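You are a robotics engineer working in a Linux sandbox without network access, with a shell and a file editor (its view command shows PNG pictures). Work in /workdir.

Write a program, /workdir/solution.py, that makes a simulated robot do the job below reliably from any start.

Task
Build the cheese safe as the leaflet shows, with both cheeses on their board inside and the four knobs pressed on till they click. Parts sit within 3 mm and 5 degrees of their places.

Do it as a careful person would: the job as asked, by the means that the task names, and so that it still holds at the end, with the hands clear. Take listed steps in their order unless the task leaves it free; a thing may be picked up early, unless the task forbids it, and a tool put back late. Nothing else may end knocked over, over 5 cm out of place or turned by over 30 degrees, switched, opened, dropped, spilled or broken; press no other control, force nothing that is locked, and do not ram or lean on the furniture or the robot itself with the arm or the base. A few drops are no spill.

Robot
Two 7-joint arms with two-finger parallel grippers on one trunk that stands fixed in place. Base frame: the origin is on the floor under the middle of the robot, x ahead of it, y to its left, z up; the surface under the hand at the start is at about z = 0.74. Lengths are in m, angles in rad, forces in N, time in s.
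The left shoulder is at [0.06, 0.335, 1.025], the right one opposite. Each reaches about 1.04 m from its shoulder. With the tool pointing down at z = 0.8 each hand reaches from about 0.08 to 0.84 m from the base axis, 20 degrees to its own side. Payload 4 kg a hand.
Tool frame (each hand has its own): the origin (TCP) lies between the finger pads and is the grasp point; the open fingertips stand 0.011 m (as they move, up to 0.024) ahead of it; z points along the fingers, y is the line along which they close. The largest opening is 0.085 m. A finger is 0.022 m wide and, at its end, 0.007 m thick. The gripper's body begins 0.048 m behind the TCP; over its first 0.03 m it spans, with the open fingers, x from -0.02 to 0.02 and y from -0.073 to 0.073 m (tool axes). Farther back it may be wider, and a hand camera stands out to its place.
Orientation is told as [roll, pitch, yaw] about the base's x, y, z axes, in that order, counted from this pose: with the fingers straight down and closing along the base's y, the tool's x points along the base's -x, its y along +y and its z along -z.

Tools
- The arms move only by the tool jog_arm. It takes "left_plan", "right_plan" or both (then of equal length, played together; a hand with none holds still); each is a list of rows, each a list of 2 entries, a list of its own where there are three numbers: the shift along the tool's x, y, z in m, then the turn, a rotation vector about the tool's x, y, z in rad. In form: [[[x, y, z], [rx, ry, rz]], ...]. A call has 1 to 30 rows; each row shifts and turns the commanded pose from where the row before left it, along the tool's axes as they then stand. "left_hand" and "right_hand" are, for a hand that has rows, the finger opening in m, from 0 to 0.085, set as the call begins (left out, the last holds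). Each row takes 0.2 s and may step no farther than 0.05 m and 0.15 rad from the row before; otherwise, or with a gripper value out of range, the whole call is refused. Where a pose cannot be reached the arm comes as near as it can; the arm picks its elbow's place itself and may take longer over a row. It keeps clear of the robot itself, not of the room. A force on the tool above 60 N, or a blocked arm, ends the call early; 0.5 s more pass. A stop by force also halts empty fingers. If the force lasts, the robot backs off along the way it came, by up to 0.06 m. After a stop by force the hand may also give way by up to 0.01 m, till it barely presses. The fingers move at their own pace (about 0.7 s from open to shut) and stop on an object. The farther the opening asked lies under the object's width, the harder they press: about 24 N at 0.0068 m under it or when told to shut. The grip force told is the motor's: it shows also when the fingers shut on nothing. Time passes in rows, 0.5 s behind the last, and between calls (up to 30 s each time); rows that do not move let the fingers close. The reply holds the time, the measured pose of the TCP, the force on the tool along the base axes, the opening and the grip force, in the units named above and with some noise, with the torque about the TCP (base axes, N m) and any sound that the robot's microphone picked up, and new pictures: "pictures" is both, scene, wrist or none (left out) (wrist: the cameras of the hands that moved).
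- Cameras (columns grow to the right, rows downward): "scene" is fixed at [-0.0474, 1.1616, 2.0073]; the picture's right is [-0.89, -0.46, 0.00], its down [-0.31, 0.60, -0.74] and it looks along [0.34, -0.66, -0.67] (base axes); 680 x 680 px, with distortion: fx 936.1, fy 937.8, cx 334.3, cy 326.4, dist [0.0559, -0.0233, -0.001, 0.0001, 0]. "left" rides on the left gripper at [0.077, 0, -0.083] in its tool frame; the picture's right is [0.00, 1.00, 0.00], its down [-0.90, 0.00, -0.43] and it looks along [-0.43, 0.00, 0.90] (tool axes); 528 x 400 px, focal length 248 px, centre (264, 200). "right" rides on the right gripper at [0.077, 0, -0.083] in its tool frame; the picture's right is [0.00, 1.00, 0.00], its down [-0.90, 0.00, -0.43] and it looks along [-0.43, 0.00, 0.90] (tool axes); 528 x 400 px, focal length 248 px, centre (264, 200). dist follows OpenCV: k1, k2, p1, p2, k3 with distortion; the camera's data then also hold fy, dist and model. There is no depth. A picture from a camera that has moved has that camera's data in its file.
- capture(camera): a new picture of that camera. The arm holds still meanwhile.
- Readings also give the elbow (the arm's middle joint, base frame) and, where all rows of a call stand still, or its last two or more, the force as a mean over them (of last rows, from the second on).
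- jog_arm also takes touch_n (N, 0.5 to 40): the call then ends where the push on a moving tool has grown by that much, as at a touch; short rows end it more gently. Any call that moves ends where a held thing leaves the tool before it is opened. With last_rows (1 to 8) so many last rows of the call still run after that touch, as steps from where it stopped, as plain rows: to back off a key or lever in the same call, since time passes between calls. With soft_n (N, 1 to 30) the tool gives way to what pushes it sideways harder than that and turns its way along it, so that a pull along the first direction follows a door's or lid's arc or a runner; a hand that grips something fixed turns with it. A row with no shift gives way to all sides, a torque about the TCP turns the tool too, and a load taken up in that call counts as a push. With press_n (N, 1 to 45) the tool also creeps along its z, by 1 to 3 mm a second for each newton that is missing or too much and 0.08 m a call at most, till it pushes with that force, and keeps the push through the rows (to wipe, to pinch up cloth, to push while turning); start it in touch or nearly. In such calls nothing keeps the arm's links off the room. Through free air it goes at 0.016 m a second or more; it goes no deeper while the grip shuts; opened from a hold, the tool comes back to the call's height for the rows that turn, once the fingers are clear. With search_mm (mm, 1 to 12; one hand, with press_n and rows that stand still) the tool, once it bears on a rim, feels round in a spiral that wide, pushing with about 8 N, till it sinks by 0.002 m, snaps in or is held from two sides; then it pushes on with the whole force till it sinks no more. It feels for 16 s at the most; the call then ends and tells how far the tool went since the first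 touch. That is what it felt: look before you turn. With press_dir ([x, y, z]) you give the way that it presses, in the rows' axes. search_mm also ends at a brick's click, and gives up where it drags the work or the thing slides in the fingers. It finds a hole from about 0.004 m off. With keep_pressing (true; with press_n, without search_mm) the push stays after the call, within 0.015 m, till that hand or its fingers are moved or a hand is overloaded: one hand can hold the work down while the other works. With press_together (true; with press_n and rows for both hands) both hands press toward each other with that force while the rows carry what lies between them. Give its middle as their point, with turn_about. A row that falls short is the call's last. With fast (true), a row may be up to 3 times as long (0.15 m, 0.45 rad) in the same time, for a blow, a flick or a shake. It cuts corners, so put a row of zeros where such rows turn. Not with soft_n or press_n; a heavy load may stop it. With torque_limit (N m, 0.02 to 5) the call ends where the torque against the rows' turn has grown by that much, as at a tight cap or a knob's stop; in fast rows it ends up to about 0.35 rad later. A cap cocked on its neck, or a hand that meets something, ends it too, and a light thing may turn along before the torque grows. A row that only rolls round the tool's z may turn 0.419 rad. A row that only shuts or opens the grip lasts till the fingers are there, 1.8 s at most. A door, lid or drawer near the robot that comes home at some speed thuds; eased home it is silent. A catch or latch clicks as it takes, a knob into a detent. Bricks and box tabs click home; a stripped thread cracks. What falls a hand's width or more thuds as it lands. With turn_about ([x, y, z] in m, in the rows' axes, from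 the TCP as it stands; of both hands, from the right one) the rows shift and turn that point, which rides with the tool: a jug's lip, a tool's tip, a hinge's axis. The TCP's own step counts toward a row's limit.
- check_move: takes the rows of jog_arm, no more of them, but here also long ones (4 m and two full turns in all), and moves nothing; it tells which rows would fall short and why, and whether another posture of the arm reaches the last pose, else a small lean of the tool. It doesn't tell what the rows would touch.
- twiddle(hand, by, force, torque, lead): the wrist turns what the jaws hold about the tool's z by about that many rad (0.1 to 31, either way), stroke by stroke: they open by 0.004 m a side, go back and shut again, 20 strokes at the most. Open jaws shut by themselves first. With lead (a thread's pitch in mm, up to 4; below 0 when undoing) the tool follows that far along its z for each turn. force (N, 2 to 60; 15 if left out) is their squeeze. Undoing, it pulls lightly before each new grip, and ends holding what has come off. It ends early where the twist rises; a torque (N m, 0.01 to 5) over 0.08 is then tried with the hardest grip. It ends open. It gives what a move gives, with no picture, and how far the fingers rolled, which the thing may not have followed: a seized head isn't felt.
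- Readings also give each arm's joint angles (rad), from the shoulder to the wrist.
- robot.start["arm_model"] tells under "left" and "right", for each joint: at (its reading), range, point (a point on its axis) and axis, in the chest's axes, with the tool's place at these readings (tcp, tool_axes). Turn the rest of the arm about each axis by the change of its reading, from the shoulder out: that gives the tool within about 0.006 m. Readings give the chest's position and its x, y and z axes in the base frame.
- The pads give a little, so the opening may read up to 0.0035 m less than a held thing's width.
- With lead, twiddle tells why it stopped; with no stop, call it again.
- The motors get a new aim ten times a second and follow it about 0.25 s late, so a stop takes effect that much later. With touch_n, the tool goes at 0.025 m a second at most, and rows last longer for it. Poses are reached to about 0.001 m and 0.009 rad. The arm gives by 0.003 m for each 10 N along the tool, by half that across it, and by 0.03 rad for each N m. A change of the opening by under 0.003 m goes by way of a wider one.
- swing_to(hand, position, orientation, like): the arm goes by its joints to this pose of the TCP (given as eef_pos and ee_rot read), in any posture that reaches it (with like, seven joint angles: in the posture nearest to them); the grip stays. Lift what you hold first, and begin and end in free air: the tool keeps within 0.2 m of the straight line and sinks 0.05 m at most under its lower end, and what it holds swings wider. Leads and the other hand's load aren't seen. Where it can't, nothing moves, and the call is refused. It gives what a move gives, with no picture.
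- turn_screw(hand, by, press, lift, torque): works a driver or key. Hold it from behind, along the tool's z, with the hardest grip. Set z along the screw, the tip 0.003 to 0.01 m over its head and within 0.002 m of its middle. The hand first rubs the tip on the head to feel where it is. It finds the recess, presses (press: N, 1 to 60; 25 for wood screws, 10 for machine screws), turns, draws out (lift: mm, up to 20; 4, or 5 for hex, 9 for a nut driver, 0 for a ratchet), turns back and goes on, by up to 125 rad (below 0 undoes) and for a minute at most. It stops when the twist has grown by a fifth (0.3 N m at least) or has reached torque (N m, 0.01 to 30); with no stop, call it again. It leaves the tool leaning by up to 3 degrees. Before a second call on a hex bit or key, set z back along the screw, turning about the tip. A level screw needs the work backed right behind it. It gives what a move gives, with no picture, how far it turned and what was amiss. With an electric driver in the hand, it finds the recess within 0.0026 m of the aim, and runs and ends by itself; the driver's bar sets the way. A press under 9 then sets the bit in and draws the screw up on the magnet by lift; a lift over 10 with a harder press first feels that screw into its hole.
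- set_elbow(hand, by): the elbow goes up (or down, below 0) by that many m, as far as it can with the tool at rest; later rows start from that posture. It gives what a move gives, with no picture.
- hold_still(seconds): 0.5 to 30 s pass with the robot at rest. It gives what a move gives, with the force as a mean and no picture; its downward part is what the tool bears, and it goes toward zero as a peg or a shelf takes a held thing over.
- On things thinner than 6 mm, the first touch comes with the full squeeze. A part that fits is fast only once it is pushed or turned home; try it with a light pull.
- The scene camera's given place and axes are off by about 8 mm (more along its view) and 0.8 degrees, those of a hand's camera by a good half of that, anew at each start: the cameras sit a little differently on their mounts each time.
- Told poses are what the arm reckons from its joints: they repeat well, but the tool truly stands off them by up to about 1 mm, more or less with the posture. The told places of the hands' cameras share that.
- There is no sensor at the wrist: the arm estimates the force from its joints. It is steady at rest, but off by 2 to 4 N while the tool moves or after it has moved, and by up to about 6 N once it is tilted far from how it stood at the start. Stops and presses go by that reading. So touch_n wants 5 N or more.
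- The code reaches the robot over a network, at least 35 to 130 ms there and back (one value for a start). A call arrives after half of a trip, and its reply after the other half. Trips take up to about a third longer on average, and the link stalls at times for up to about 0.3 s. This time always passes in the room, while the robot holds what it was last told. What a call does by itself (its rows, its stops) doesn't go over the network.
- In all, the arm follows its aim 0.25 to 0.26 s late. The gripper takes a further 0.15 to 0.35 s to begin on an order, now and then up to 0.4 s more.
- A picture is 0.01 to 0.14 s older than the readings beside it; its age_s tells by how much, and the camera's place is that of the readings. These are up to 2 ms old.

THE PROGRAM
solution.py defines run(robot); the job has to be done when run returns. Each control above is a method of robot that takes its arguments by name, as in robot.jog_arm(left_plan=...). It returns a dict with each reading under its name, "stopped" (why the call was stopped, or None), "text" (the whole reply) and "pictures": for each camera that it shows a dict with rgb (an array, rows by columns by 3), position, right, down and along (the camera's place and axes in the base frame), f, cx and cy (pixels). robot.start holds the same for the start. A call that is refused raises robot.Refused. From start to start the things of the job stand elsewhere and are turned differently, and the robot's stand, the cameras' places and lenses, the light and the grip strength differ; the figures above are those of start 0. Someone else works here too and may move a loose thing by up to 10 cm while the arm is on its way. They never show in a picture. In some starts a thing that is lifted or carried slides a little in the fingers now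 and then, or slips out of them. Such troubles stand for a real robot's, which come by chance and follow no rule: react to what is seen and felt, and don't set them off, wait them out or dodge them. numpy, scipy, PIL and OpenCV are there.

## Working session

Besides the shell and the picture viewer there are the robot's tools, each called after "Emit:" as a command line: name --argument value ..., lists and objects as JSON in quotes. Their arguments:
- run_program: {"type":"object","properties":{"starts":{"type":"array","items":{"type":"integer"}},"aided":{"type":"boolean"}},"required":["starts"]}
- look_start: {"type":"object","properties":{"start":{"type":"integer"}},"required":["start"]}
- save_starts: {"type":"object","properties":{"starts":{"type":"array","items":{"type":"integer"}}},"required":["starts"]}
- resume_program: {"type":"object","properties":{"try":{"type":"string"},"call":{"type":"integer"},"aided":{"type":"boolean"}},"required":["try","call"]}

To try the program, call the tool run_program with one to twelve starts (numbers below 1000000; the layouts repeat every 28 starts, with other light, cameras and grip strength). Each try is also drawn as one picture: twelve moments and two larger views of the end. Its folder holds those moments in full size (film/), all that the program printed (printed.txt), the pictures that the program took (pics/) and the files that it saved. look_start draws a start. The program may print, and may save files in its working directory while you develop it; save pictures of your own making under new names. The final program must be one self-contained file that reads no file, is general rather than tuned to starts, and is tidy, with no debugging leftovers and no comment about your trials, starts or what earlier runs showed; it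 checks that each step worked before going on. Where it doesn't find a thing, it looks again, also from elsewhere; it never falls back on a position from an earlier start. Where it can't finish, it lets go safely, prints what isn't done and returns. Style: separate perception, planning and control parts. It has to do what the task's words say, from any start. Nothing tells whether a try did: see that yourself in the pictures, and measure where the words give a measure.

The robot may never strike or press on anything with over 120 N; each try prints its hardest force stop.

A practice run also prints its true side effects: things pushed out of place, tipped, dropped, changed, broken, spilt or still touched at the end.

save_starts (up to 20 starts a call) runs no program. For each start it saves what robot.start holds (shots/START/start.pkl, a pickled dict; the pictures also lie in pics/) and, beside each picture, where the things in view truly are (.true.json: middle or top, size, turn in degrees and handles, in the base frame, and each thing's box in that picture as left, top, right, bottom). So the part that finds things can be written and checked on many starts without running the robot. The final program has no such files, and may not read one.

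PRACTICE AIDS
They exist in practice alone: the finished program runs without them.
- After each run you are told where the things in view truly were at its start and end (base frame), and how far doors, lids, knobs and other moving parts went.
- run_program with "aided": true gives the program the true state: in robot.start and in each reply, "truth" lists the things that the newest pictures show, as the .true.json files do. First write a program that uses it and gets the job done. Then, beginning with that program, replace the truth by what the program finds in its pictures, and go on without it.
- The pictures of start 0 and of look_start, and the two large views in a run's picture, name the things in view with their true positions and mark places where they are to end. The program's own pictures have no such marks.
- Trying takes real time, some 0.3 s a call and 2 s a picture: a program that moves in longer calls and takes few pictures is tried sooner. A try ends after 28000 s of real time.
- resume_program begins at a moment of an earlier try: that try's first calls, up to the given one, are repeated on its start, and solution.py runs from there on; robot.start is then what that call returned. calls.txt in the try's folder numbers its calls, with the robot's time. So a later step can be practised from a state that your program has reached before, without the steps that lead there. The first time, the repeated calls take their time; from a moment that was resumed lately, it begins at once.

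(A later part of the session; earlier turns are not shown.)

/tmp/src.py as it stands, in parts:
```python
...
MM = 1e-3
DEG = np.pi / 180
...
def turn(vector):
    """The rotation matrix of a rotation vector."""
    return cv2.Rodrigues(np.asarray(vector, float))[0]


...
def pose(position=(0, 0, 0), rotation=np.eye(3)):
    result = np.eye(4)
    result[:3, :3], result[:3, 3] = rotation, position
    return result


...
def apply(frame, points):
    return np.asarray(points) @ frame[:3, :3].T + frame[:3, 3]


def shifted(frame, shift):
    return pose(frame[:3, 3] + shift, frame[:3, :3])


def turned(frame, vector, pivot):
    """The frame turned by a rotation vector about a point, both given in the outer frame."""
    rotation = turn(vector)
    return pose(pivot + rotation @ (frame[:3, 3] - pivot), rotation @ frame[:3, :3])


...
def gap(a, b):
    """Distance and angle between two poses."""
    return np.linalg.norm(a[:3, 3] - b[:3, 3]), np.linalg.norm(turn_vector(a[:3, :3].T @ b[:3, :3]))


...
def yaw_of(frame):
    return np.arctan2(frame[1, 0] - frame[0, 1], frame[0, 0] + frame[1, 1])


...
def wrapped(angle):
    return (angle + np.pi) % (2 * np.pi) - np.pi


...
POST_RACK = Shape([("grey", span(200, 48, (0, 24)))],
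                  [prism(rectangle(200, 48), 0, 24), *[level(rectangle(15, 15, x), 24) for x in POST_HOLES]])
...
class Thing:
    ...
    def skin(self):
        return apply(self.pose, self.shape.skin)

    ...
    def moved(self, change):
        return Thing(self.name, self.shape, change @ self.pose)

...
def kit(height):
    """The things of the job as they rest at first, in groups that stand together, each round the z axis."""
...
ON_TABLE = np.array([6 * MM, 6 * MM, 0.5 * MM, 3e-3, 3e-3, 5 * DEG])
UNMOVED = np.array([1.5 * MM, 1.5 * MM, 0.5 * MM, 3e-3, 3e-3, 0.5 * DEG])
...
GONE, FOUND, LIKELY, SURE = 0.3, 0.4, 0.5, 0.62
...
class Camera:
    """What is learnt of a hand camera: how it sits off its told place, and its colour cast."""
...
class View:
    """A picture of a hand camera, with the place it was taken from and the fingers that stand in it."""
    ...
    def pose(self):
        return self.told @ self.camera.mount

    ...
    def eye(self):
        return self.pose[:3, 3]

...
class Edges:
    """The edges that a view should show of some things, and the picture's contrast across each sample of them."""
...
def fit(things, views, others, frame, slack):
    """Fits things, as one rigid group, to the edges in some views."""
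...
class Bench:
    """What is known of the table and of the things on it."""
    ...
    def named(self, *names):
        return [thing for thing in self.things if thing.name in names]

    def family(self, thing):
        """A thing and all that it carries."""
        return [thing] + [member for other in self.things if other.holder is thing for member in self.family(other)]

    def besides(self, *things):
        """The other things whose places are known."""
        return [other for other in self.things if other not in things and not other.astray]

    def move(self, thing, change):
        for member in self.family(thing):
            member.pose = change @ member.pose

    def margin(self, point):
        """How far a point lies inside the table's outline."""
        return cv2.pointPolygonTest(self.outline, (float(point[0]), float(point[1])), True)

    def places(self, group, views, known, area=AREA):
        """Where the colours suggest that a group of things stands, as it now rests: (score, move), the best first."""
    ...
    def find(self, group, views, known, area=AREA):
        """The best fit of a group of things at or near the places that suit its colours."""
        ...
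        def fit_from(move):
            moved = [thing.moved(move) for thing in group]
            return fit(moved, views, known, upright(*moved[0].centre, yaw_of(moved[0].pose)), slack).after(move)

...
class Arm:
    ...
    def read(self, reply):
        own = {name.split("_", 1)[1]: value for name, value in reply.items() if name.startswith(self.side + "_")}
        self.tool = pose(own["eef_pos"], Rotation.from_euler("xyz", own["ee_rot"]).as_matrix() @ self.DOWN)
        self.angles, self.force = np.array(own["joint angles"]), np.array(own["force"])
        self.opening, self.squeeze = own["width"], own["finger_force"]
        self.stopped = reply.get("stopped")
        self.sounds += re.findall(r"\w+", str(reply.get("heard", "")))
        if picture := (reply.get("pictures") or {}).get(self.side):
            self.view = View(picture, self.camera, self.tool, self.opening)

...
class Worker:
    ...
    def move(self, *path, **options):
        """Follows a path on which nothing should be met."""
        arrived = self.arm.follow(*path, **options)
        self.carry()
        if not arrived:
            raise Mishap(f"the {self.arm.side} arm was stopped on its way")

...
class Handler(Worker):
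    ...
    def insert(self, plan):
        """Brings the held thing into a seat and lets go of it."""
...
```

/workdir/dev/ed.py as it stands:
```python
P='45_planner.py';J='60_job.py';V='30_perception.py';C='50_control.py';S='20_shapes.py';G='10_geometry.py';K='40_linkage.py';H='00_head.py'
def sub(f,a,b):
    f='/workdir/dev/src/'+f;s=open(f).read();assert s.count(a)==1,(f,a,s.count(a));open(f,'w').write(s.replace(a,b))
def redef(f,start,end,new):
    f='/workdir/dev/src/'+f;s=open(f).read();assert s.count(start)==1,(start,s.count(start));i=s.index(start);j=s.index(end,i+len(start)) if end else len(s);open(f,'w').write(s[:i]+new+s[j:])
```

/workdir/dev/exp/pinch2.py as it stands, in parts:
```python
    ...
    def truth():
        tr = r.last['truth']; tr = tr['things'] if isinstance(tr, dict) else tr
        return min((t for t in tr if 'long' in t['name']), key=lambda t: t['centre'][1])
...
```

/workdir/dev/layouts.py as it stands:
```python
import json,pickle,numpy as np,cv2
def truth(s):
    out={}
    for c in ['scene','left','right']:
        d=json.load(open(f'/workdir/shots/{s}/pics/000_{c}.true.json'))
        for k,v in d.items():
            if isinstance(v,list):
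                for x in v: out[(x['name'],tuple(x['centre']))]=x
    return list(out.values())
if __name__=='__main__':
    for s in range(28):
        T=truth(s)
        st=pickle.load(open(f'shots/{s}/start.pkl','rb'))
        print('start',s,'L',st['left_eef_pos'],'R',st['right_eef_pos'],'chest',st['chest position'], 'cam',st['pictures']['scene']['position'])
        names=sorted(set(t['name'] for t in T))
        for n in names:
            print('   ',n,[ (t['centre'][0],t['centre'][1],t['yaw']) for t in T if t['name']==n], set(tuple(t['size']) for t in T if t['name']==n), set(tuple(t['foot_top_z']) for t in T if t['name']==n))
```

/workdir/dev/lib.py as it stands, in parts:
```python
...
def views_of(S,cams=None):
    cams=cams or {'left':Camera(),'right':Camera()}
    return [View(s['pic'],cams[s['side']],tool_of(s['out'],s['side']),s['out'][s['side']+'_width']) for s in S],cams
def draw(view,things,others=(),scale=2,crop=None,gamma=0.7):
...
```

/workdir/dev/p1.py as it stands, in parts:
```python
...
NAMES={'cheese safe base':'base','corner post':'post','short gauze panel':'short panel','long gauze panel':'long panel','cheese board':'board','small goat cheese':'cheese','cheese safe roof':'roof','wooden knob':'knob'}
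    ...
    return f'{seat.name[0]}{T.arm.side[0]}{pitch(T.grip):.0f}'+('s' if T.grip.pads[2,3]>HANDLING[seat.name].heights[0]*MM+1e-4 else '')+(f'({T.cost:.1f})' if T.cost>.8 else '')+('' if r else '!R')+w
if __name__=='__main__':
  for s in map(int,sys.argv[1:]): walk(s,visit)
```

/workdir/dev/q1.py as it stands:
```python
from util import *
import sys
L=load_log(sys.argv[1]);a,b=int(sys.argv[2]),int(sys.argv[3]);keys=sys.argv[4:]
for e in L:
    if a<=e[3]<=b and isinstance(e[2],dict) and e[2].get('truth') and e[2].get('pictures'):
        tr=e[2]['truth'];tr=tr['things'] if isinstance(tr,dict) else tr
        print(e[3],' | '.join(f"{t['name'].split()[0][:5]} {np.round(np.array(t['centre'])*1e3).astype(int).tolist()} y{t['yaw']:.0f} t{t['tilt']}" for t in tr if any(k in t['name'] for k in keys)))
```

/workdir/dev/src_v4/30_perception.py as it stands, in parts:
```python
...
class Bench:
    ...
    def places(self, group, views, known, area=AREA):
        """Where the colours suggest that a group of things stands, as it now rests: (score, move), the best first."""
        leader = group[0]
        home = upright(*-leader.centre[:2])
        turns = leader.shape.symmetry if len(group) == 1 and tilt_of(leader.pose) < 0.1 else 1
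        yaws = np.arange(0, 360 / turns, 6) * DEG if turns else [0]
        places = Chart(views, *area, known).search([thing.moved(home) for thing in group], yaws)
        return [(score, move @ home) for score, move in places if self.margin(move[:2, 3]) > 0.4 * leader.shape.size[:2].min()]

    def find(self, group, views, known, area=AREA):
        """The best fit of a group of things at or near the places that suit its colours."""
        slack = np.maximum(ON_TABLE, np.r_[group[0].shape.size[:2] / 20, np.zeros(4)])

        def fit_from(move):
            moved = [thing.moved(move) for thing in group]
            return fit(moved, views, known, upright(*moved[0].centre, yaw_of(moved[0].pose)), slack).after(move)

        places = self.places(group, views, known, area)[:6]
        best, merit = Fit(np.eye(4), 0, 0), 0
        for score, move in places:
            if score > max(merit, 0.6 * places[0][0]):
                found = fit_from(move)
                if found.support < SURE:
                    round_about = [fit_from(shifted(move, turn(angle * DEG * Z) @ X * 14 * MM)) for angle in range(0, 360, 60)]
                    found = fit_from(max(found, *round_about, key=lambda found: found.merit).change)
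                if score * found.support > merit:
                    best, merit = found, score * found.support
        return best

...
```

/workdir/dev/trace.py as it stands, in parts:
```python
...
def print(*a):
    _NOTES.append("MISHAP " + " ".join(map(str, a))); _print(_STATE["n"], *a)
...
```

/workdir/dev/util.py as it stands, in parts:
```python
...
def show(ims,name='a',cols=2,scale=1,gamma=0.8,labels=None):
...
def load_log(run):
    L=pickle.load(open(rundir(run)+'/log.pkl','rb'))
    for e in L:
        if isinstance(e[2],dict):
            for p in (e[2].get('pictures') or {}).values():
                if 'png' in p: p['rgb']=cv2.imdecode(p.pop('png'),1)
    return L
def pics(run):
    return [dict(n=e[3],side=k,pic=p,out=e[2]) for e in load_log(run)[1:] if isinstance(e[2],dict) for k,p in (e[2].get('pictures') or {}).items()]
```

View /workdir/dev/a.png

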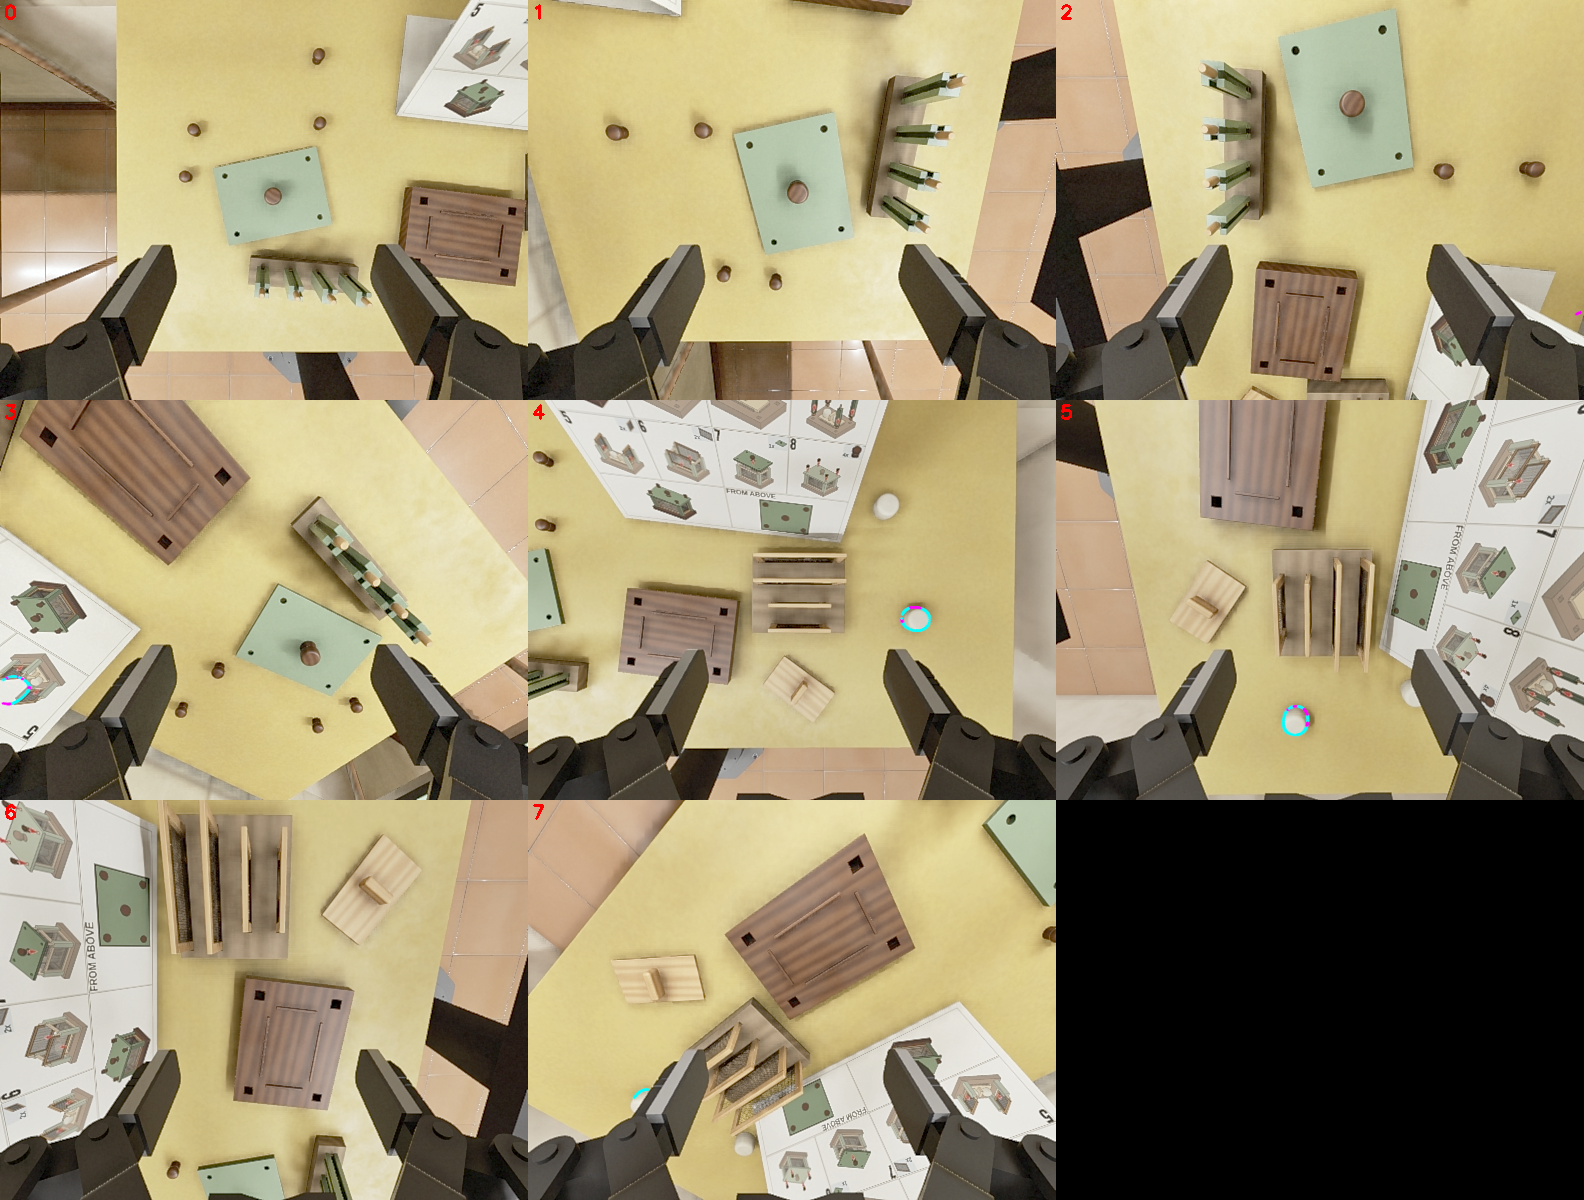

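```bash
cd /workdir/dev; cat > d1.py <<'E'
# offline discover on logged surveys, compared with the truth at the start
from lib import *
import sys
from p1 import NAMES
def truth_of(run):
    o=load_log(run)[0][2];tr=o.get('truth')
    if tr: return tr['things'] if isinstance(tr,dict) else tr
    return truth(int(run.split('start')[1])%28)
def discover(run):
    st=load_log(run)[0][2];cams={s:Camera() for s in ('left','right')}
    for s in cams: View(st['pictures'][s],cams[s],np.eye(4),0.085)
    S=pics(run)[:8];views,cams=views_of(S,cams);B=Bench();missing=B.discover(views);return B,views,missing
def report(run,B,views,missing):
    out=[]
    for t in truth_of(run):
        n=NAMES[t['name']];c=np.array(t['centre']);m=min(B.named(n),key=lambda x:np.linalg.norm(x.centre-c),default=None)
        if m is None: out.append(n+' none');continue
        d=np.linalg.norm((m.centre-c)[:2])*1e3;s=m.shape.symmetry;a=abs(wrapped(s*(yaw_of(m.pose)-t['yaw']*DEG)))/max(s,1)/DEG
        if d>3 or a>3: out.append(f'{n} {d:.0f}mm {a:.0f}deg')
    sup=' '.join(f"{t.name[:2]}{fit(B.family(t),views,B.besides(*B.family(t)),t.pose,UNMOVED).support*100:.0f}" for t in B.things if not t.holder)
    L=B.named('leaflet');print(run,missing,out,sup,L and (L[0].pose[:2,3].round(2),round(yaw_of(L[0].pose)/DEG)),flush=True)
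if __name__=='__main__':
    for run in sys.argv[1:]: report(run,*discover(run))
E
export OMP_NUM_THREADS=1; R=($(ls ../runs | grep -E '^02[56]')); python d1.py ${R[@]:0:12} > /tmp/o1 & python d1.py ${R[@]:12:12} > /tmp/o2; wait; cat /tmp/o1 /tmp/o2; cat p1.py | head -40
```

```text
025_start112 [] [] ba74 ro84 pa74 bo81 po74 le70 ch71 ch70 kn86 kn88 kn89 kn86 (array([ 0.82, -0.05]), -6)
025_start113 [] [] ba77 ro81 pa70 bo71 po65 le82 ch67 ch65 kn87 kn84 kn83 kn84 (array([ 0.89, -0.1 ]), 0)
025_start114 [] [] ba76 ro79 pa73 bo81 po74 le66 ch68 ch65 kn87 kn93 kn88 kn95 (array([ 0.85, -0.31]), -6)
025_start115 [] ['roof 4mm 0deg', 'knob 3mm 0deg', 'knob 3mm 0deg', 'knob 3mm 0deg'] ba82 ro89 pa75 bo83 po81 le78 ch78 ch79 kn92 kn91 kn92 kn92 (array([ 0.75, -0.17]), 0)
025_start116 [] [] ba73 ro79 pa69 bo70 po72 le79 ch67 ch66 kn86 kn81 kn81 kn83 (array([ 0.81, -0.11]), 10)
025_start120 [] [] ba69 ro74 pa66 bo64 po69 le77 ch64 ch56 kn86 kn87 kn86 kn64 (array([ 0.81, -0.21]), 1)
025_start127 [] [] ba77 ro80 pa70 bo80 po70 le80 ch77 ch69 kn85 kn87 kn85 kn87 (array([ 0.89, -0.15]), -5)
025_start129 ['post rack'] ['post none', 'post none', 'post none', 'post none', 'cheese 4mm 0deg'] ba55 ro68 pa74 bo64 le64 ch71 ch62 kn87 kn86 kn87 kn65 (array([ 0.9 , -0.25]), 0)
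025_start130 [] [] ba69 ro70 pa68 bo74 po63 le72 ch77 ch66 kn83 kn83 kn82 kn84 (array([0.89, 0.02]), 2)
025_start131 [] [] ba77 ro82 pa68 bo72 po80 le80 ch68 ch77 kn93 kn96 kn91 kn95 (array([ 0.95, -0.18]), 0)
025_start136 [] ['knob 3mm 0deg'] ba71 ro81 pa72 bo68 po67 le74 ch66 ch64 kn87 kn90 kn88 kn87 (array([ 0.93, -0.2 ]), 0)
025_start138 [] [] ba75 ro80 pa73 bo79 po75 le68 ch72 ch75 kn82 kn85 kn84 kn85 (array([ 0.9 , -0.08]), 1)
026_start140 [] [] ba74 ro78 pa74 bo77 po72 le88 ch79 ch68 kn85 kn88 kn88 kn86 (array([ 0.82, -0.06]), -6)
026_start141 ['post rack'] ['post none', 'post none', 'post none', 'post none'] ba68 ro76 pa65 bo65 le73 ch61 ch64 kn77 kn78 kn79 kn76 (array([ 0.89, -0.1 ]), 0)
026_start142 [] [] ba76 ro83 pa68 bo77 po72 le86 ch66 ch63 kn91 kn89 kn90 kn92 (array([ 0.84, -0.31]), -6)
026_start143 [] [] ba74 ro84 pa71 bo82 po77 le80 ch74 ch71 kn95 kn95 kn93 kn93 (array([ 0.75, -0.17]), 0)
026_start144 [] [] ba72 ro84 pa72 bo77 po80 le70 ch77 ch81 kn88 kn88 kn80 kn87 (array([ 0.81, -0.11]), 10)
026_start145 [] [] ba80 ro86 pa71 bo81 po80 le83 ch81 ch73 kn86 kn89 kn86 kn90 (array([0.74, 0.01]), -12)
026_start146 [] ['cheese 222mm 0deg'] ba79 ro86 pa73 bo72 po78 le78 ch67 ch56 kn89 kn89 kn91 kn90 (array([0.36, 0.25]), 180)
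026_start147 ['post rack'] ['post none', 'post none', 'post none', 'post none'] ba72 ro73 pa66 bo71 le76 ch69 ch65 kn82 kn83 kn84 kn83 (array([ 0.84, -0.28]), 7)
026_start148 [] ['cheese 3mm 0deg'] ba63 ro67 pa70 bo74 po69 le68 ch72 ch64 kn91 kn86 kn93 kn66 (array([ 0.81, -0.21]), 1)
026_start149 [] [] ba79 ro81 pa69 bo75 po76 le77 ch68 ch68 kn88 kn88 kn86 kn89 (array([ 0.8 , -0.08]), -3)
026_start150 [] [] ba71 ro79 pa73 bo62 po68 le78 ch68 ch70 kn78 kn83 kn79 kn77 (array([ 0.79, -0.15]), -1)
026_start151 [] [] ba63 ro77 pa69 bo80 po73 le84 ch71 ch68 kn84 kn83 kn85 kn82 (array([ 0.8 , -0.06]), -1)
# offline: plan the whole job on the true layouts
from lib import *
import sys,os
NAMES={'cheese safe base':'base','corner post':'post','short gauze panel':'short panel','long gauze panel':'long panel','cheese board':'board','small goat cheese':'cheese','cheese safe roof':'roof','wooden knob':'knob'}
def bench_of(s):
    B=Bench();B.outline=np.array([[.35,-.9],[1.15,-.9],[1.15,.7],[.35,.7]],np.float32)
    for t in truth(s):
        n=NAMES[t['name']];B.things.append(Thing(n,SHAPES[n],upright(*t['centre'][:2],t['foot_top_z'][0],t['yaw']*DEG)))
    P=B.named('post');c=np.mean([p.centre for p in P],0);d=max((p.centre-c for p in P),key=np.linalg.norm)
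    r=Thing('post rack',POST_RACK,upright(*c[:2],.74,np.arctan2(d[1],d[0])));B.things.append(r)
    for p in P:p.holder=r
    P=B.named('short panel','long panel');c=np.mean([p.centre for p in P],0);d=B.named('long panel')[0].centre-B.named('short panel')[0].centre
    r=Thing('panel rack',PANEL_RACK,upright(*c[:2],.74,np.arctan2(d[1],d[0])-np.pi/2));B.things.append(r)
    for p in P:p.holder=r
    for r in RUNS:
        if int(r.split('start')[1])%28==s:
            T,B.outline=pickle.load(open(f'/tmp/bench_{r}.pkl','rb'))
            B.things=[t for t in B.things if t.name!='knob']+[Thing(n,{'knob':KNOB,'leaflet':LEAFLET}[n],p) for n,p in T if n in('knob','leaflet')]
    return B
class A:
    def __init__(s,st,side):
        s.side=side;s.outward=1 if side=='left' else -1;s.linkage=Linkage(st['arm_model'][side],pose(st['chest position'],np.array(st['chest axes']).T))
def pitch(g): return np.degrees(np.arcsin(g.pads[2,0]))
def walk(s,visit):
    st=pickle.load(open(f'/workdir/shots/{s}/start.pkl','rb'));arms=[A(st,'left'),A(st,'right')];B=bench_of(s);P=Planner(B);base=B.named('base')[0];out=[];t0=time.time()
    seats=leaflet_seats(base)
    for seat in seats:
            G=HANDLING[seat.name].grips
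            if seat is seats[1]:
                sh=P.base_shift(arms,base,seats[1:]);B.move(base,pose(sh));out.append(str((sh[:2]*1e3).round()) if sh.any() else '')
            free=[t for t in B.named(seat.name) if t not in B.family(base)]
            if not free: continue
            T=P.transfer(arms,free,seat,G)
            if T is None:
                w=P.way_clearing(arms,free,seat,B.named('panel rack','post rack'))
                if w: B.move(w[0],pose(w[1]));out.append(f'[{w[0].name} {(w[1]*1e3).round()}]');T=P.transfer(arms,free,seat,G)
            if T is None: out.append(seat.name[:2]+':NONE');th=free[0]
            else: th=T.thing;out.append(visit(P,arms,T))
            th.pose=seat.goal;th.holder=base;seat.part=th
    print(s,' '.join(o for o in out if o),f'{time.time()-t0:.0f}s',flush=True)
```

```bash
cd /workdir/dev; cat > /tmp/a.py <<'E'
import sys; sys.path.insert(0,'/workdir/dev')
from d1 import *
ims=[]
for run in ('025_start129','026_start141','026_start147'):
    B,views,m=discover(run)
    g=kit(B.height)[4];known=B.things
    P=[t['centre'] for t in truth_of(run) if t['name']=='corner post'];print(run,np.mean(P,0).round(3),[t['yaw'] for t in truth_of(run) if t['name']=='corner post'],B.height)
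    for sc,mv in B.places(g,views,known)[:3]:
        m=[t.moved(mv) for t in g];f=fit(m,views,known,m[0].pose,ON_TABLE);print(round(sc,2),mv[:2,3].round(3),round(yaw_of(mv)/DEG),round(f.support,2),f.samples)
    f=B.find(g,views,known);print(f.support,f.change[:3,3],yaw_of(f.change)/DEG)
    m=[t.moved(f.change) for t in g]
    print([(round(x.support,2),x.samples,round(gap(m[0].pose,x.change@m[0].pose)[0]*1e3,1)) for x in (fit(m,[v],known,m[0].pose,ON_TABLE) for v in views)])
    vs=sorted(views,key=lambda v:-len(Edges(v,m,known,3).points))[:3]
    ims+=[draw(v,m,known,scale=2,crop=110) for v in vs]
show(ims,cols=3,gamma=1)
E
OMP_NUM_THREADS=1 python /tmp/a.py
```

```text
025_start129 [0.534 0.054 0.811] [-90.0, -90.0, -90.0, -90.0] 0.7387471104147911
0.36 [0.535 0.054] 90 0.49 3194
0.25 [0.538 0.105] 90 0.36 2819
0.25 [0.535 0.003] 90 0.36 3460
0.4927071718996818 [0.53408782 0.05421041 0.00061791] 89.87100733076474
[(np.float64(0.53), 418, np.float64(0.5)), (np.float64(0.58), 614, np.float64(0.2)), (np.float64(0.51), 703, np.float64(0.2)), (np.float64(0.54), 697, np.float64(0.6)), (np.float64(0.75), 318, np.float64(3.1)), (0, 0, np.float64(0.0)), (np.float64(0.74), 227, np.float64(3.2)), (np.float64(0.65), 199, np.float64(3.4))]
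026_start141 [0.575 0.146 0.811] [-90.0, -90.0, -90.0, -90.0] 0.7390907608319065
0.32 [0.574 0.147] 90 0.48 2653
0.26 [0.574 0.096] 90 0.32 3122
0.23 [0.574 0.195] 90 0.36 2236
0.47795767769064573 [5.73847697e-01 1.45666041e-01 5.13801152e-04] 89.70325864487896
[(np.float64(0.42), 619, np.float64(0.8)), (np.float64(0.52), 556, np.float64(0.3)), (np.float64(0.46), 612, np.float64(0.3)), (np.float64(0.48), 546, np.float64(0.4)), (np.float64(0.68), 119, np.float64(1.3)), (0, 0, np.float64(0.0)), (np.float64(0.69), 129, np.float64(0.8)), (np.float64(0.74), 64, np.float64(0.7))]
026_start147 [0.469 0.034 0.811] [-118.0, -118.0, -118.0, -118.0] 0.7395821309569627
0.29 [0.472 0.033] 60 0.42 2304
0.18 [ 0.451 -0.012] 66 0.44 1605
0.48480106832807507 [ 4.68667094e-01  3.36325079e-02 -1.68562283e-04] 61.95367187282863
[(np.float64(0.48), 266, np.float64(0.8)), (np.float64(0.47), 587, np.float64(0.4)), (np.float64(0.47), 395, np.float64(0.6)), (np.float64(0.5), 514, np.float64(0.5)), (np.float64(0.69), 281, np.float64(1.4)), (0, 0, np.float64(0.0)), (np.float64(0.69), 238, np.float64(1.8)), (0, 0, np.float64(0.0))]
```

View /workdir/dev/a.png

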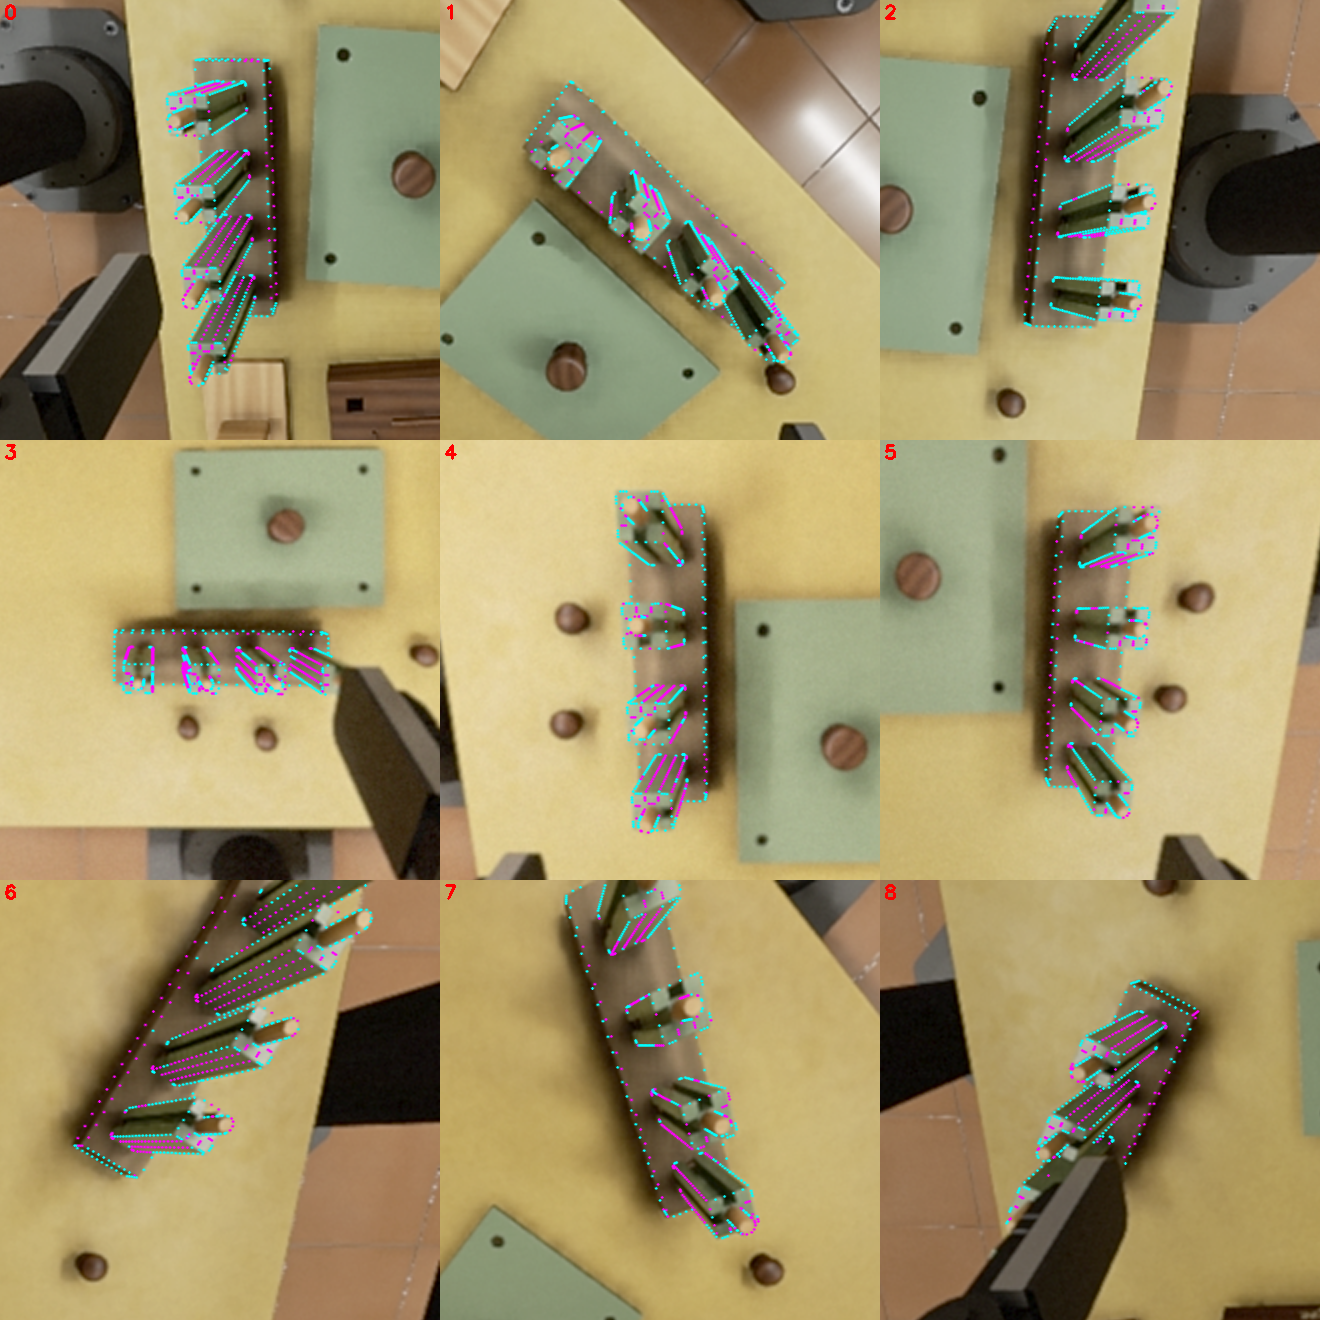

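```bash
cd /workdir/dev; cat > e1.py <<'E'
from ed import *
sub(V,'''        return [(score, move @ home) for score, move in places if self.margin(move[:2, 3]) > 0.4 * leader.shape.size[:2].min()]
''','''        middle, least = leader.skin.mean(axis=0), 0.4 * leader.shape.size[:2].min()
        return [(score, move @ home) for score, move in places if self.margin(apply(move @ home, middle)) > least]
''')
sub(V,'''                if found.support < SURE:
                    round_about = [fit_from(shifted(move, turn(angle * DEG * Z) @ X * 14 * MM)) for angle in range(0, 360, 60)]
                    found = fit_from(max(found, *round_about, key=lambda found: found.merit).change)
''','''                if found.support < SURE:
                    others = [shifted(move, turn(angle * DEG * Z) @ X * 14 * MM) for angle in range(0, 360, 60)]
                    others += [turned(move, np.pi * Z, apply(move, group[0].centre))] * (group[0].shape is POST_RACK)
                    found = fit_from(max(found, *map(fit_from, others), key=lambda found: found.merit).change)
''')
E
python e1.py; export OMP_NUM_THREADS=1; python d1.py 025_start129 026_start141 > /tmp/o1 & python d1.py 026_start146 026_start147 > /tmp/o2; wait; cat /tmp/o1 /tmp/o2; cat exp/pinch2.py; grep -n -A32 "FAULT drop" ../runs/026_start150/notes.txt | grep -v "  fit" | tail -5 | cut -c1-200;  grep -nE "MISHAP|FOUND|FAULT|PLAN|VIA" ../runs/026_start150/notes.txt | tail -32| cut -c1-170
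```

```text
025_start129 [] ['cheese 4mm 0deg'] ba56 ro68 pa74 bo65 po60 le66 ch71 ch61 kn86 kn86 kn88 kn66 (array([ 0.9 , -0.25]), 0)
026_start141 [] [] ba69 ro77 pa65 bo64 po59 le80 ch60 ch64 kn78 kn79 kn80 kn78 (array([ 0.89, -0.1 ]), 0)
026_start146 [] [] ba79 ro86 pa73 bo72 po78 le76 ch67 ch66 kn89 kn89 kn91 kn90 (array([ 0.79, -0.25]), -7)
026_start147 [] [] ba70 ro73 pa66 bo68 po60 le73 ch69 ch64 kn81 kn83 kn85 kn84 (array([ 0.84, -0.28]), 7)

def run(robot):
    st = pickle.load(open('/workdir/shots/11/start.pkl', 'rb'))
    class R:
        Refused = robot.Refused; start = {**st, **robot.start}; last = robot.start
        def jog_arm(s, **k): s.last = robot.jog_arm(**k); return s.last
    r = R(); arm = Arm(r, 'right'); H = 0.7405
    def truth():
        tr = r.last['truth']; tr = tr['things'] if isinstance(tr, dict) else tr
        return min((t for t in tr if 'long' in t['name']), key=lambda t: t['centre'][1])
    def say(s): t = truth(); print(s, f"tip {(arm.tool[2, 3] - 0.0239 - 0.74) * 1e3:.1f} w{arm.opening} g{arm.squeeze} F{arm.force}", t['centre'], t['yaw'], t['tilt'])
    for roll, up, shut in VARIANTS:
        t = truth(); c = np.array(t['centre']); yaw = (t['yaw'] % 180) * DEG
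        far = c + 0.038 * (turn(yaw * Z) @ -Y)
        def down(z):
            tip = np.array([far[0], far[1], H + z]); return turned(hand_pose(tip + 0.0239 * Z, yaw), roll * DEG * (turn(yaw * Z) @ X), tip)
        arm.follow(down(0.02), opening=0.018, look=True); arm.follow(down(0.007)); arm.follow(down(-0.004), touch_n=5, rest=3); say(f'== {roll} {up} {shut} touch')
        arm.follow(shifted(arm.aim, up * MM * Z), rest=3); say('up')
        arm.follow(opening=shut * MM, rest=6, look=True); say('shut')
        low = arm.aim
        arm.follow(shifted(low, 0.02 * Z), pace=0.005, look=True); say('lift')
        arm.follow(shifted(low, 0.05 * Z), shifted(low, (0.05, 0.05, 0.05)), shifted(low, 0.02 * Z), look=True); say('carry')
        arm.follow(shifted(low, 0.002 * Z), pace=0.005); arm.follow(opening=0.02, rest=4); arm.lift(0.02, look=True)
import pickle
VARIANTS = [(0, 0, 0), (0, 0, 9), (0, -1, 9), (6, 0, 9), (6, -1, 0), (15, 0, 9), (-6, 0, 9)]
493-242 swi r t760 r0 p[0.7272, -0.2849, 0.9902] F[-1.4, 1.0, 0.3] w0.0853 g0.2 q3 0.00   
494-243 jog r t762 r7 p[0.727, -0.285, 0.9904] F[0.5, 1.4, -0.3] w0.0184 g0.0 q3 0.00 _hand=0.018  
495-244 jog r t770 r6 p[0.7267, -0.2852, 0.8226] F[0.9, -0.2, 1.6] w0.0184 g0.1 q3 0.01 uch_n=12 wrist  
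498-245 jog r t771 r1 p[0.7235, -0.288, 0.803] F[0.3, 0.8, 0.0] w0.0184 g0.0 q3 0.02   
499-246 jog r t772 r2 p[0.7193, -0.2898, 0.7863] F[0.9, 0.6, 1.1] w0.0184 g0.0 q3 0.02 uch_n=10 wrist  
662:FOUND short panel True [ 0.719 -0.278  0.743] tilt 90 fallen True holder None
663:PLAN short panel left pitch 0 cost 1.06h68
664:VIA base [ 0.504 -0.115  0.769] tilt 0.0 giver right pitch 0 cost 1.04h6 pinch -1 at [0.61 0.1  0.85]
679:MISHAP the fingers missed the short panel; looking again
688:FOUND short panel True [ 0.722 -0.281  0.744] tilt 90 fallen True holder None
689:PLAN short panel left pitch 0 cost 1.04h68
690:VIA base [ 0.504 -0.115  0.769] tilt 0.0 giver right pitch 0 cost 1.02h6 pinch 1 at [0.45 0.1  0.82]
703:MISHAP the fingers missed the short panel; looking again
713:FOUND short panel True [ 0.503 -0.121  0.81 ] tilt 1 fallen False holder base
724:FOUND short panel True [ 0.723 -0.282  0.743] tilt 90 fallen True holder None
744:PLAN short panel left pitch 0 cost 1.05h68
745:VIA base [ 0.504 -0.116  0.769] tilt 0.0 giver right pitch 0 cost 1.03h6 pinch -1 at [0.61 0.1  0.85]
759:MISHAP the fingers missed the short panel; looking again
769:FOUND short panel True [ 0.722 -0.281  0.743] tilt 90 fallen True holder None
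770:PLAN short panel left pitch 0 cost 1.06h68
771:VIA base [ 0.504 -0.115  0.769] tilt 0.0 giver right pitch 0 cost 1.05h6 pinch -1 at [0.61 0.1  0.85]
786:MISHAP the fingers missed the short panel; looking again
795:FOUND short panel True [ 0.718 -0.272  0.743] tilt 90 fallen True holder None
796:PLAN short panel left pitch 0 cost 1.07h68
797:VIA base [ 0.504 -0.115  0.769] tilt 0.0 giver right pitch 0 cost 1.05h6 pinch 1 at [0.45 0.1  0.82]
810:MISHAP the fingers missed the short panel; looking again
820:FOUND short panel True [ 0.719 -0.27   0.743] tilt 90 fallen True holder None
840:PLAN short panel left pitch 0 cost 1.05h68
841:VIA base [ 0.504 -0.116  0.769] tilt 0.0 giver right pitch 0 cost 1.03h6 pinch 1 at [0.45 0.1  0.82]
854:MISHAP the fingers missed the short panel; looking again
864:FOUND short panel True [ 0.719 -0.268  0.743] tilt 90 fallen True holder None
865:PLAN short panel left pitch 0 cost 1.04h68
866:VIA base [ 0.504 -0.115  0.769] tilt 0.0 giver right pitch 0 cost 1.02h6 pinch 1 at [0.45 0.1  0.82]
881:MISHAP the fingers missed the short panel; looking again
889:FOUND short panel True [ 0.72  -0.267  0.743] tilt 90 fallen True holder None
890:MISHAP giving up on a short panel
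893:MISHAP not in place: short panel, long panel, long panel, roof, knob, knob, knob, knob
```

```bash
cd /workdir/dev; sed -n 663,704p ../runs/026_start150/notes.txt | cut -c1-190; python q1.py 026_start150 300 330 short; grep -l -E "== [0-9-]+ [0-9-]+ [0-9]+ touch" ../runs/*/printed.txt | while read f; do echo $f; grep -E "^(==|shut|carry)" $f | cut -c1-120; done
```

```text
PLAN short panel left pitch 0 cost 1.06h68
VIA base [ 0.504 -0.115  0.769] tilt 0.0 giver right pitch 0 cost 1.04h6 pinch -1 at [0.61 0.1  0.85]
325 jog r t989 r3 p[0.6956, -0.3237, 0.9896] F[1.6, -0.1, 0.0] w0.0853 g0.1 q3 0.47   
326 swi r t992 r0 p[0.7559, -0.3142, 0.9903] F[-0.2, 0.7, -1.3] w0.0853 g0.2 q3 0.03   
327 jog r t995 r7 p[0.7559, -0.3141, 0.9902] F[0.1, 0.5, -0.9] w0.0181 g0.0 q3 0.03 _hand=0.018  
328 jog r t1004 r6 p[0.7558, -0.3138, 0.8012] F[0.7, 1.1, 0.1] w0.0181 g0.2 q3 0.04 uch_n=12 wrist  
     fit short panel+0 v1 0.61/170 d[0.6 0.5 0.2] r[-4. -1. 11.]
     fit short panel+0 v1 0.62/170 d[0.7 0.9 0.2] r[ 0. -2. 20.]
329 jog r t1004 r1 p[0.7544, -0.3113, 0.7818] F[0.4, -0.2, -1.4] w0.0181 g0.1 q3 0.05   
330 jog r t1006 r2 p[0.7546, -0.3101, 0.7718] F[1.1, 1.3, -0.2] w0.0181 g0.0 q3 0.05 uch_n=10 wrist  
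     fit short panel+0 v1 0.58/166 d[ 0.1  0.1 -0.3] r[-3. -2. -8.]
     fit short panel+0 v1 0.58/166 d[ 0.1 -0.5 -0.3] r[-13.  -3. -12.]
331 jog r t1007 r4 p[0.7544, -0.3092, 0.7661] F[0.4, 2.6, 1.8] w0.0181 g0.1 q3 0.05 uch_n=5 stopped in row 2 (right hand): TOUCH 
332 jog r t1009 r6 p[0.7554, -0.3103, 0.7693] F[2.2, 0.2, 4.7] w0.0 g19.5 q3 0.05 _hand=0  
333 jog r t1012 r5 p[0.7554, -0.3105, 0.7697] F[1.8, 1.3, 0.5] w0.0181 g0.2 q3 0.05 _hand=0.018  
334 jog r t1013 r3 p[0.7562, -0.3155, 0.8151] F[0.2, 0.0, -0.8] w0.0181 g0.1 q3 0.06   
MISHAP the fingers missed the short panel; looking again
335 jog r t1019 r29 p[0.768, -0.2788, 0.9402] F[1.7, 1.1, -0.8] w0.0848 g0.1 q3 -0.13 _hand=0.085  
336 jog r t1020 r2 p[0.768, -0.2788, 0.9403] F[1.7, 1.5, -0.9] w0.0848 g0.1 q3 -0.13 uch_n=12 wrist  
337 jog r t1025 r18 p[0.6977, -0.2325, 0.9401] F[2.0, 1.1, 1.0] w0.0848 g0.0 q3 -0.46 _hand=0.085  
338 jog r t1026 r2 p[0.6978, -0.2326, 0.9397] F[1.7, 1.1, 1.1] w0.0848 g0.0 q3 -0.46 uch_n=12 wrist  
339 jog r t1027 r3 p[0.6973, -0.2332, 0.9891] F[0.7, 1.1, -1.5] w0.0848 g0.1 q3 -0.46   
340 swi r t1038 r0 p[0.6977, -0.3231, 0.9904] F[1.0, -0.4, -2.2] w0.0848 g0.0 q3 -0.01   
341 jog r t1040 r4 p[0.6977, -0.3231, 0.9904] F[1.2, -0.2, -2.1] w0.0848 g0.0 q3 -0.01 _hand=0.085  
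342 jog r t1042 r3 p[0.6973, -0.323, 0.9404] F[2.4, 2.0, 0.6] w0.0848 g0.0 q3 -0.00 uch_n=12 wrist  
FOUND short panel True [ 0.722 -0.281  0.744] tilt 90 fallen True holder None
PLAN short panel left pitch 0 cost 1.04h68
VIA base [ 0.504 -0.115  0.769] tilt 0.0 giver right pitch 0 cost 1.02h6 pinch 1 at [0.45 0.1  0.82]
343 jog r t1051 r21 p[0.7337, -0.3239, 0.9399] F[0.3, 0.8, 0.4] w0.0181 g0.2 q3 -0.45 _hand=0.018  
344 jog r t1057 r5 p[0.7339, -0.324, 0.8021] F[0.3, 1.1, 0.3] w0.0181 g0.0 q3 -0.42 uch_n=12 wrist  
     fit short panel+0 v1 0.68/156 d[-0.8  0.4 -0.1] r[-3. -5.  5.]
     fit short panel+0 v1 0.70/157 d[-0.8 -0.1 -0.1] r[-11.  -8.  -0.]
345 jog r t1058 r1 p[0.7337, -0.3222, 0.7833] F[2.0, 2.3, 0.7] w0.0181 g0.1 q3 -0.45   
346 jog r t1060 r2 p[0.7333, -0.3206, 0.7728] F[2.0, 0.4, 0.1] w0.0181 g0.1 q3 -0.45 uch_n=10 wrist  
     fit short panel+0 v1 0.66/147 d[ 0.4 -0.2  0. ] r[ 0.  2. 12.]
     fit short panel+0 v1 0.65/147 d[ 0.5 -0.5  0.1] r[-4.  1. 13.]
347 jog r t1061 r4 p[0.7331, -0.3192, 0.766] F[2.3, 1.1, 1.1] w0.0181 g0.0 q3 -0.44 uch_n=5 stopped in row 2 (right hand): TOUCH 
348 jog r t1063 r6 p[0.7341, -0.32, 0.7693] F[1.3, -0.1, 4.4] w0.0 g20.1 q3 -0.44 _hand=0  
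349 jog r t1066 r5 p[0.734, -0.3201, 0.7695] F[0.0, 0.6, 0.7] w0.0181 g0.1 q3 -0.44 _hand=0.018  
350 jog r t1067 r3 p[0.7349, -0.3249, 0.8154] F[0.4, 1.5, -0.9] w0.0181 g0.0 q3 -0.45   
MISHAP the fingers missed the short panel; looking again
351 jog r t1069 r9 p[0.7349, -0.3252, 0.9907] F[0.9, 0.1, -0.1] w0.0181 g0.1 q3 -0.42   
300 short [718, -278, 743] y17 t90 | short [643, -195, 813] y60 t0
302 short [718, -278, 743] y17 t90 | short [643, -195, 813] y60 t0
304 short [718, -278, 743] y17 t90 | short [643, -195, 813] y60 t0
305 short [718, -278, 743] y17 t90 | short [643, -195, 813] y60 t0
306 short [718, -278, 743] y17 t90 | short [643, -195, 813] y60 t0
309 short [718, -278, 743] y17 t90 | short [643, -195, 813] y60 t0
311 short [718, -278, 743] y17 t90 | short [643, -195, 813] y60 t0
313 short [718, -278, 743] y17 t90 | short [643, -195, 813] y60 t0
319 short [719, -278, 743] y16 t90 | short [643, -195, 813] y60 t0
321 short [719, -278, 743] y16 t90 | short [643, -195, 813] y60 t0
324 short [719, -278, 743] y16 t90 | short [643, -195, 813] y60 t0
328 short [719, -278, 743] y16 t90 | short [643, -195, 813] y60 t0
330 short [719, -278, 743] y16 t90 | short [643, -195, 813] y60 t0
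../runs/022_start39/printed.txt
== 0 0 0 touch tip 3.9 w0.0179 g0.3 F[ 0.4 -0.5  1.5] [0.608, -0.601, 0.743] -88.0 90
shut tip 3.7 w0.0 g20.7 F[ 0.9 -0.6  1.4] [0.623, -0.6, 0.743] -89.0 90
carry tip 24.0 w0.0 g20.8 F[ 0.5 -0.1  1.1] [0.623, -0.6, 0.743] -89.0 90
== 0 0 9 touch tip 3.9 w0.0179 g0.4 F[-0.4 -1.3  2. ] [0.63, -0.601, 0.743] -88.0 90
shut tip 4.3 w0.0104 g4.1 F[-0.2 -1.6  1.5] [0.628, -0.601, 0.743] -88.0 90
carry tip 24.2 w0.0101 g4.0 F[ 0.  -0.8  1.2] [0.629, -0.6, 0.763] -88.0 90
== 0 -1 9 touch tip 3.9 w0.0176 g0.3 F[ 1.  -1.2  1.9] [0.63, -0.601, 0.743] -88.0 90
shut tip 6.0 w0.0081 g0.1 F[-0.5 -1.2  2.9] [0.639, -0.601, 0.743] -89.0 90
carry tip 25.9 w0.0081 g0.1 F[-0.1 -1.  -0.6] [0.639, -0.601, 0.743] -89.0 90
== 6 0 9 touch tip 2.5 w0.0185 g0.1 F[-0.4 -0.3  2.8] [0.639, -0.601, 0.743] -89.0 90
shut tip 3.4 w0.0112 g12.3 F[ 0.8 -1.1  3.7] [0.64, -0.601, 0.743] -89.0 90
carry tip 52.2 w0.0112 g11.8 F[ 0.8 -1.5 -0.5] [0.68, -0.559, 0.792] -89.0 90
== 6 -1 0 touch tip 2.7 w0.0176 g0.4 F[-0.4 -1.1  2.5] [0.639, -0.602, 0.743] -89.0 90
shut tip 3.2 w0.0112 g25.6 F[ 0.6 -0.9  4.4] [0.639, -0.602, 0.743] -89.0 90
carry tip 51.4 w0.0112 g26.2 F[ 0.1 -1.  -0.1] [0.681, -0.559, 0.791] -89.0 90
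== 15 0 9 touch tip 16.7 w0.0176 g0.0 F[ 0.9 -0.4  0.9] [0.637, -0.602, 0.743] -89.0 90
shut tip 16.6 w0.0092 g0.0 F[ 1.2 -0.5  0.6] [0.637, -0.602, 0.743] -89.0 90
carry tip 46.3 w0.0095 g0.0 F[-0.1 -0.5  0. ] [0.637, -0.602, 0.743] -89.0 90
== -6 0 9 touch tip 5.4 w0.0185 g0.5 F[-0.3 -0.5  1.8] [0.638, -0.603, 0.743] -89.0 90
shut tip 5.5 w0.0092 g0.0 F[-0.2 -0.3  0.6] [0.638, -0.603, 0.743] -89.0 90
carry tip 25.1 w0.0092 g0.1 F[ 0.6 -0.4 -0.8] [0.638, -0.603, 0.743] -89.0 90
```

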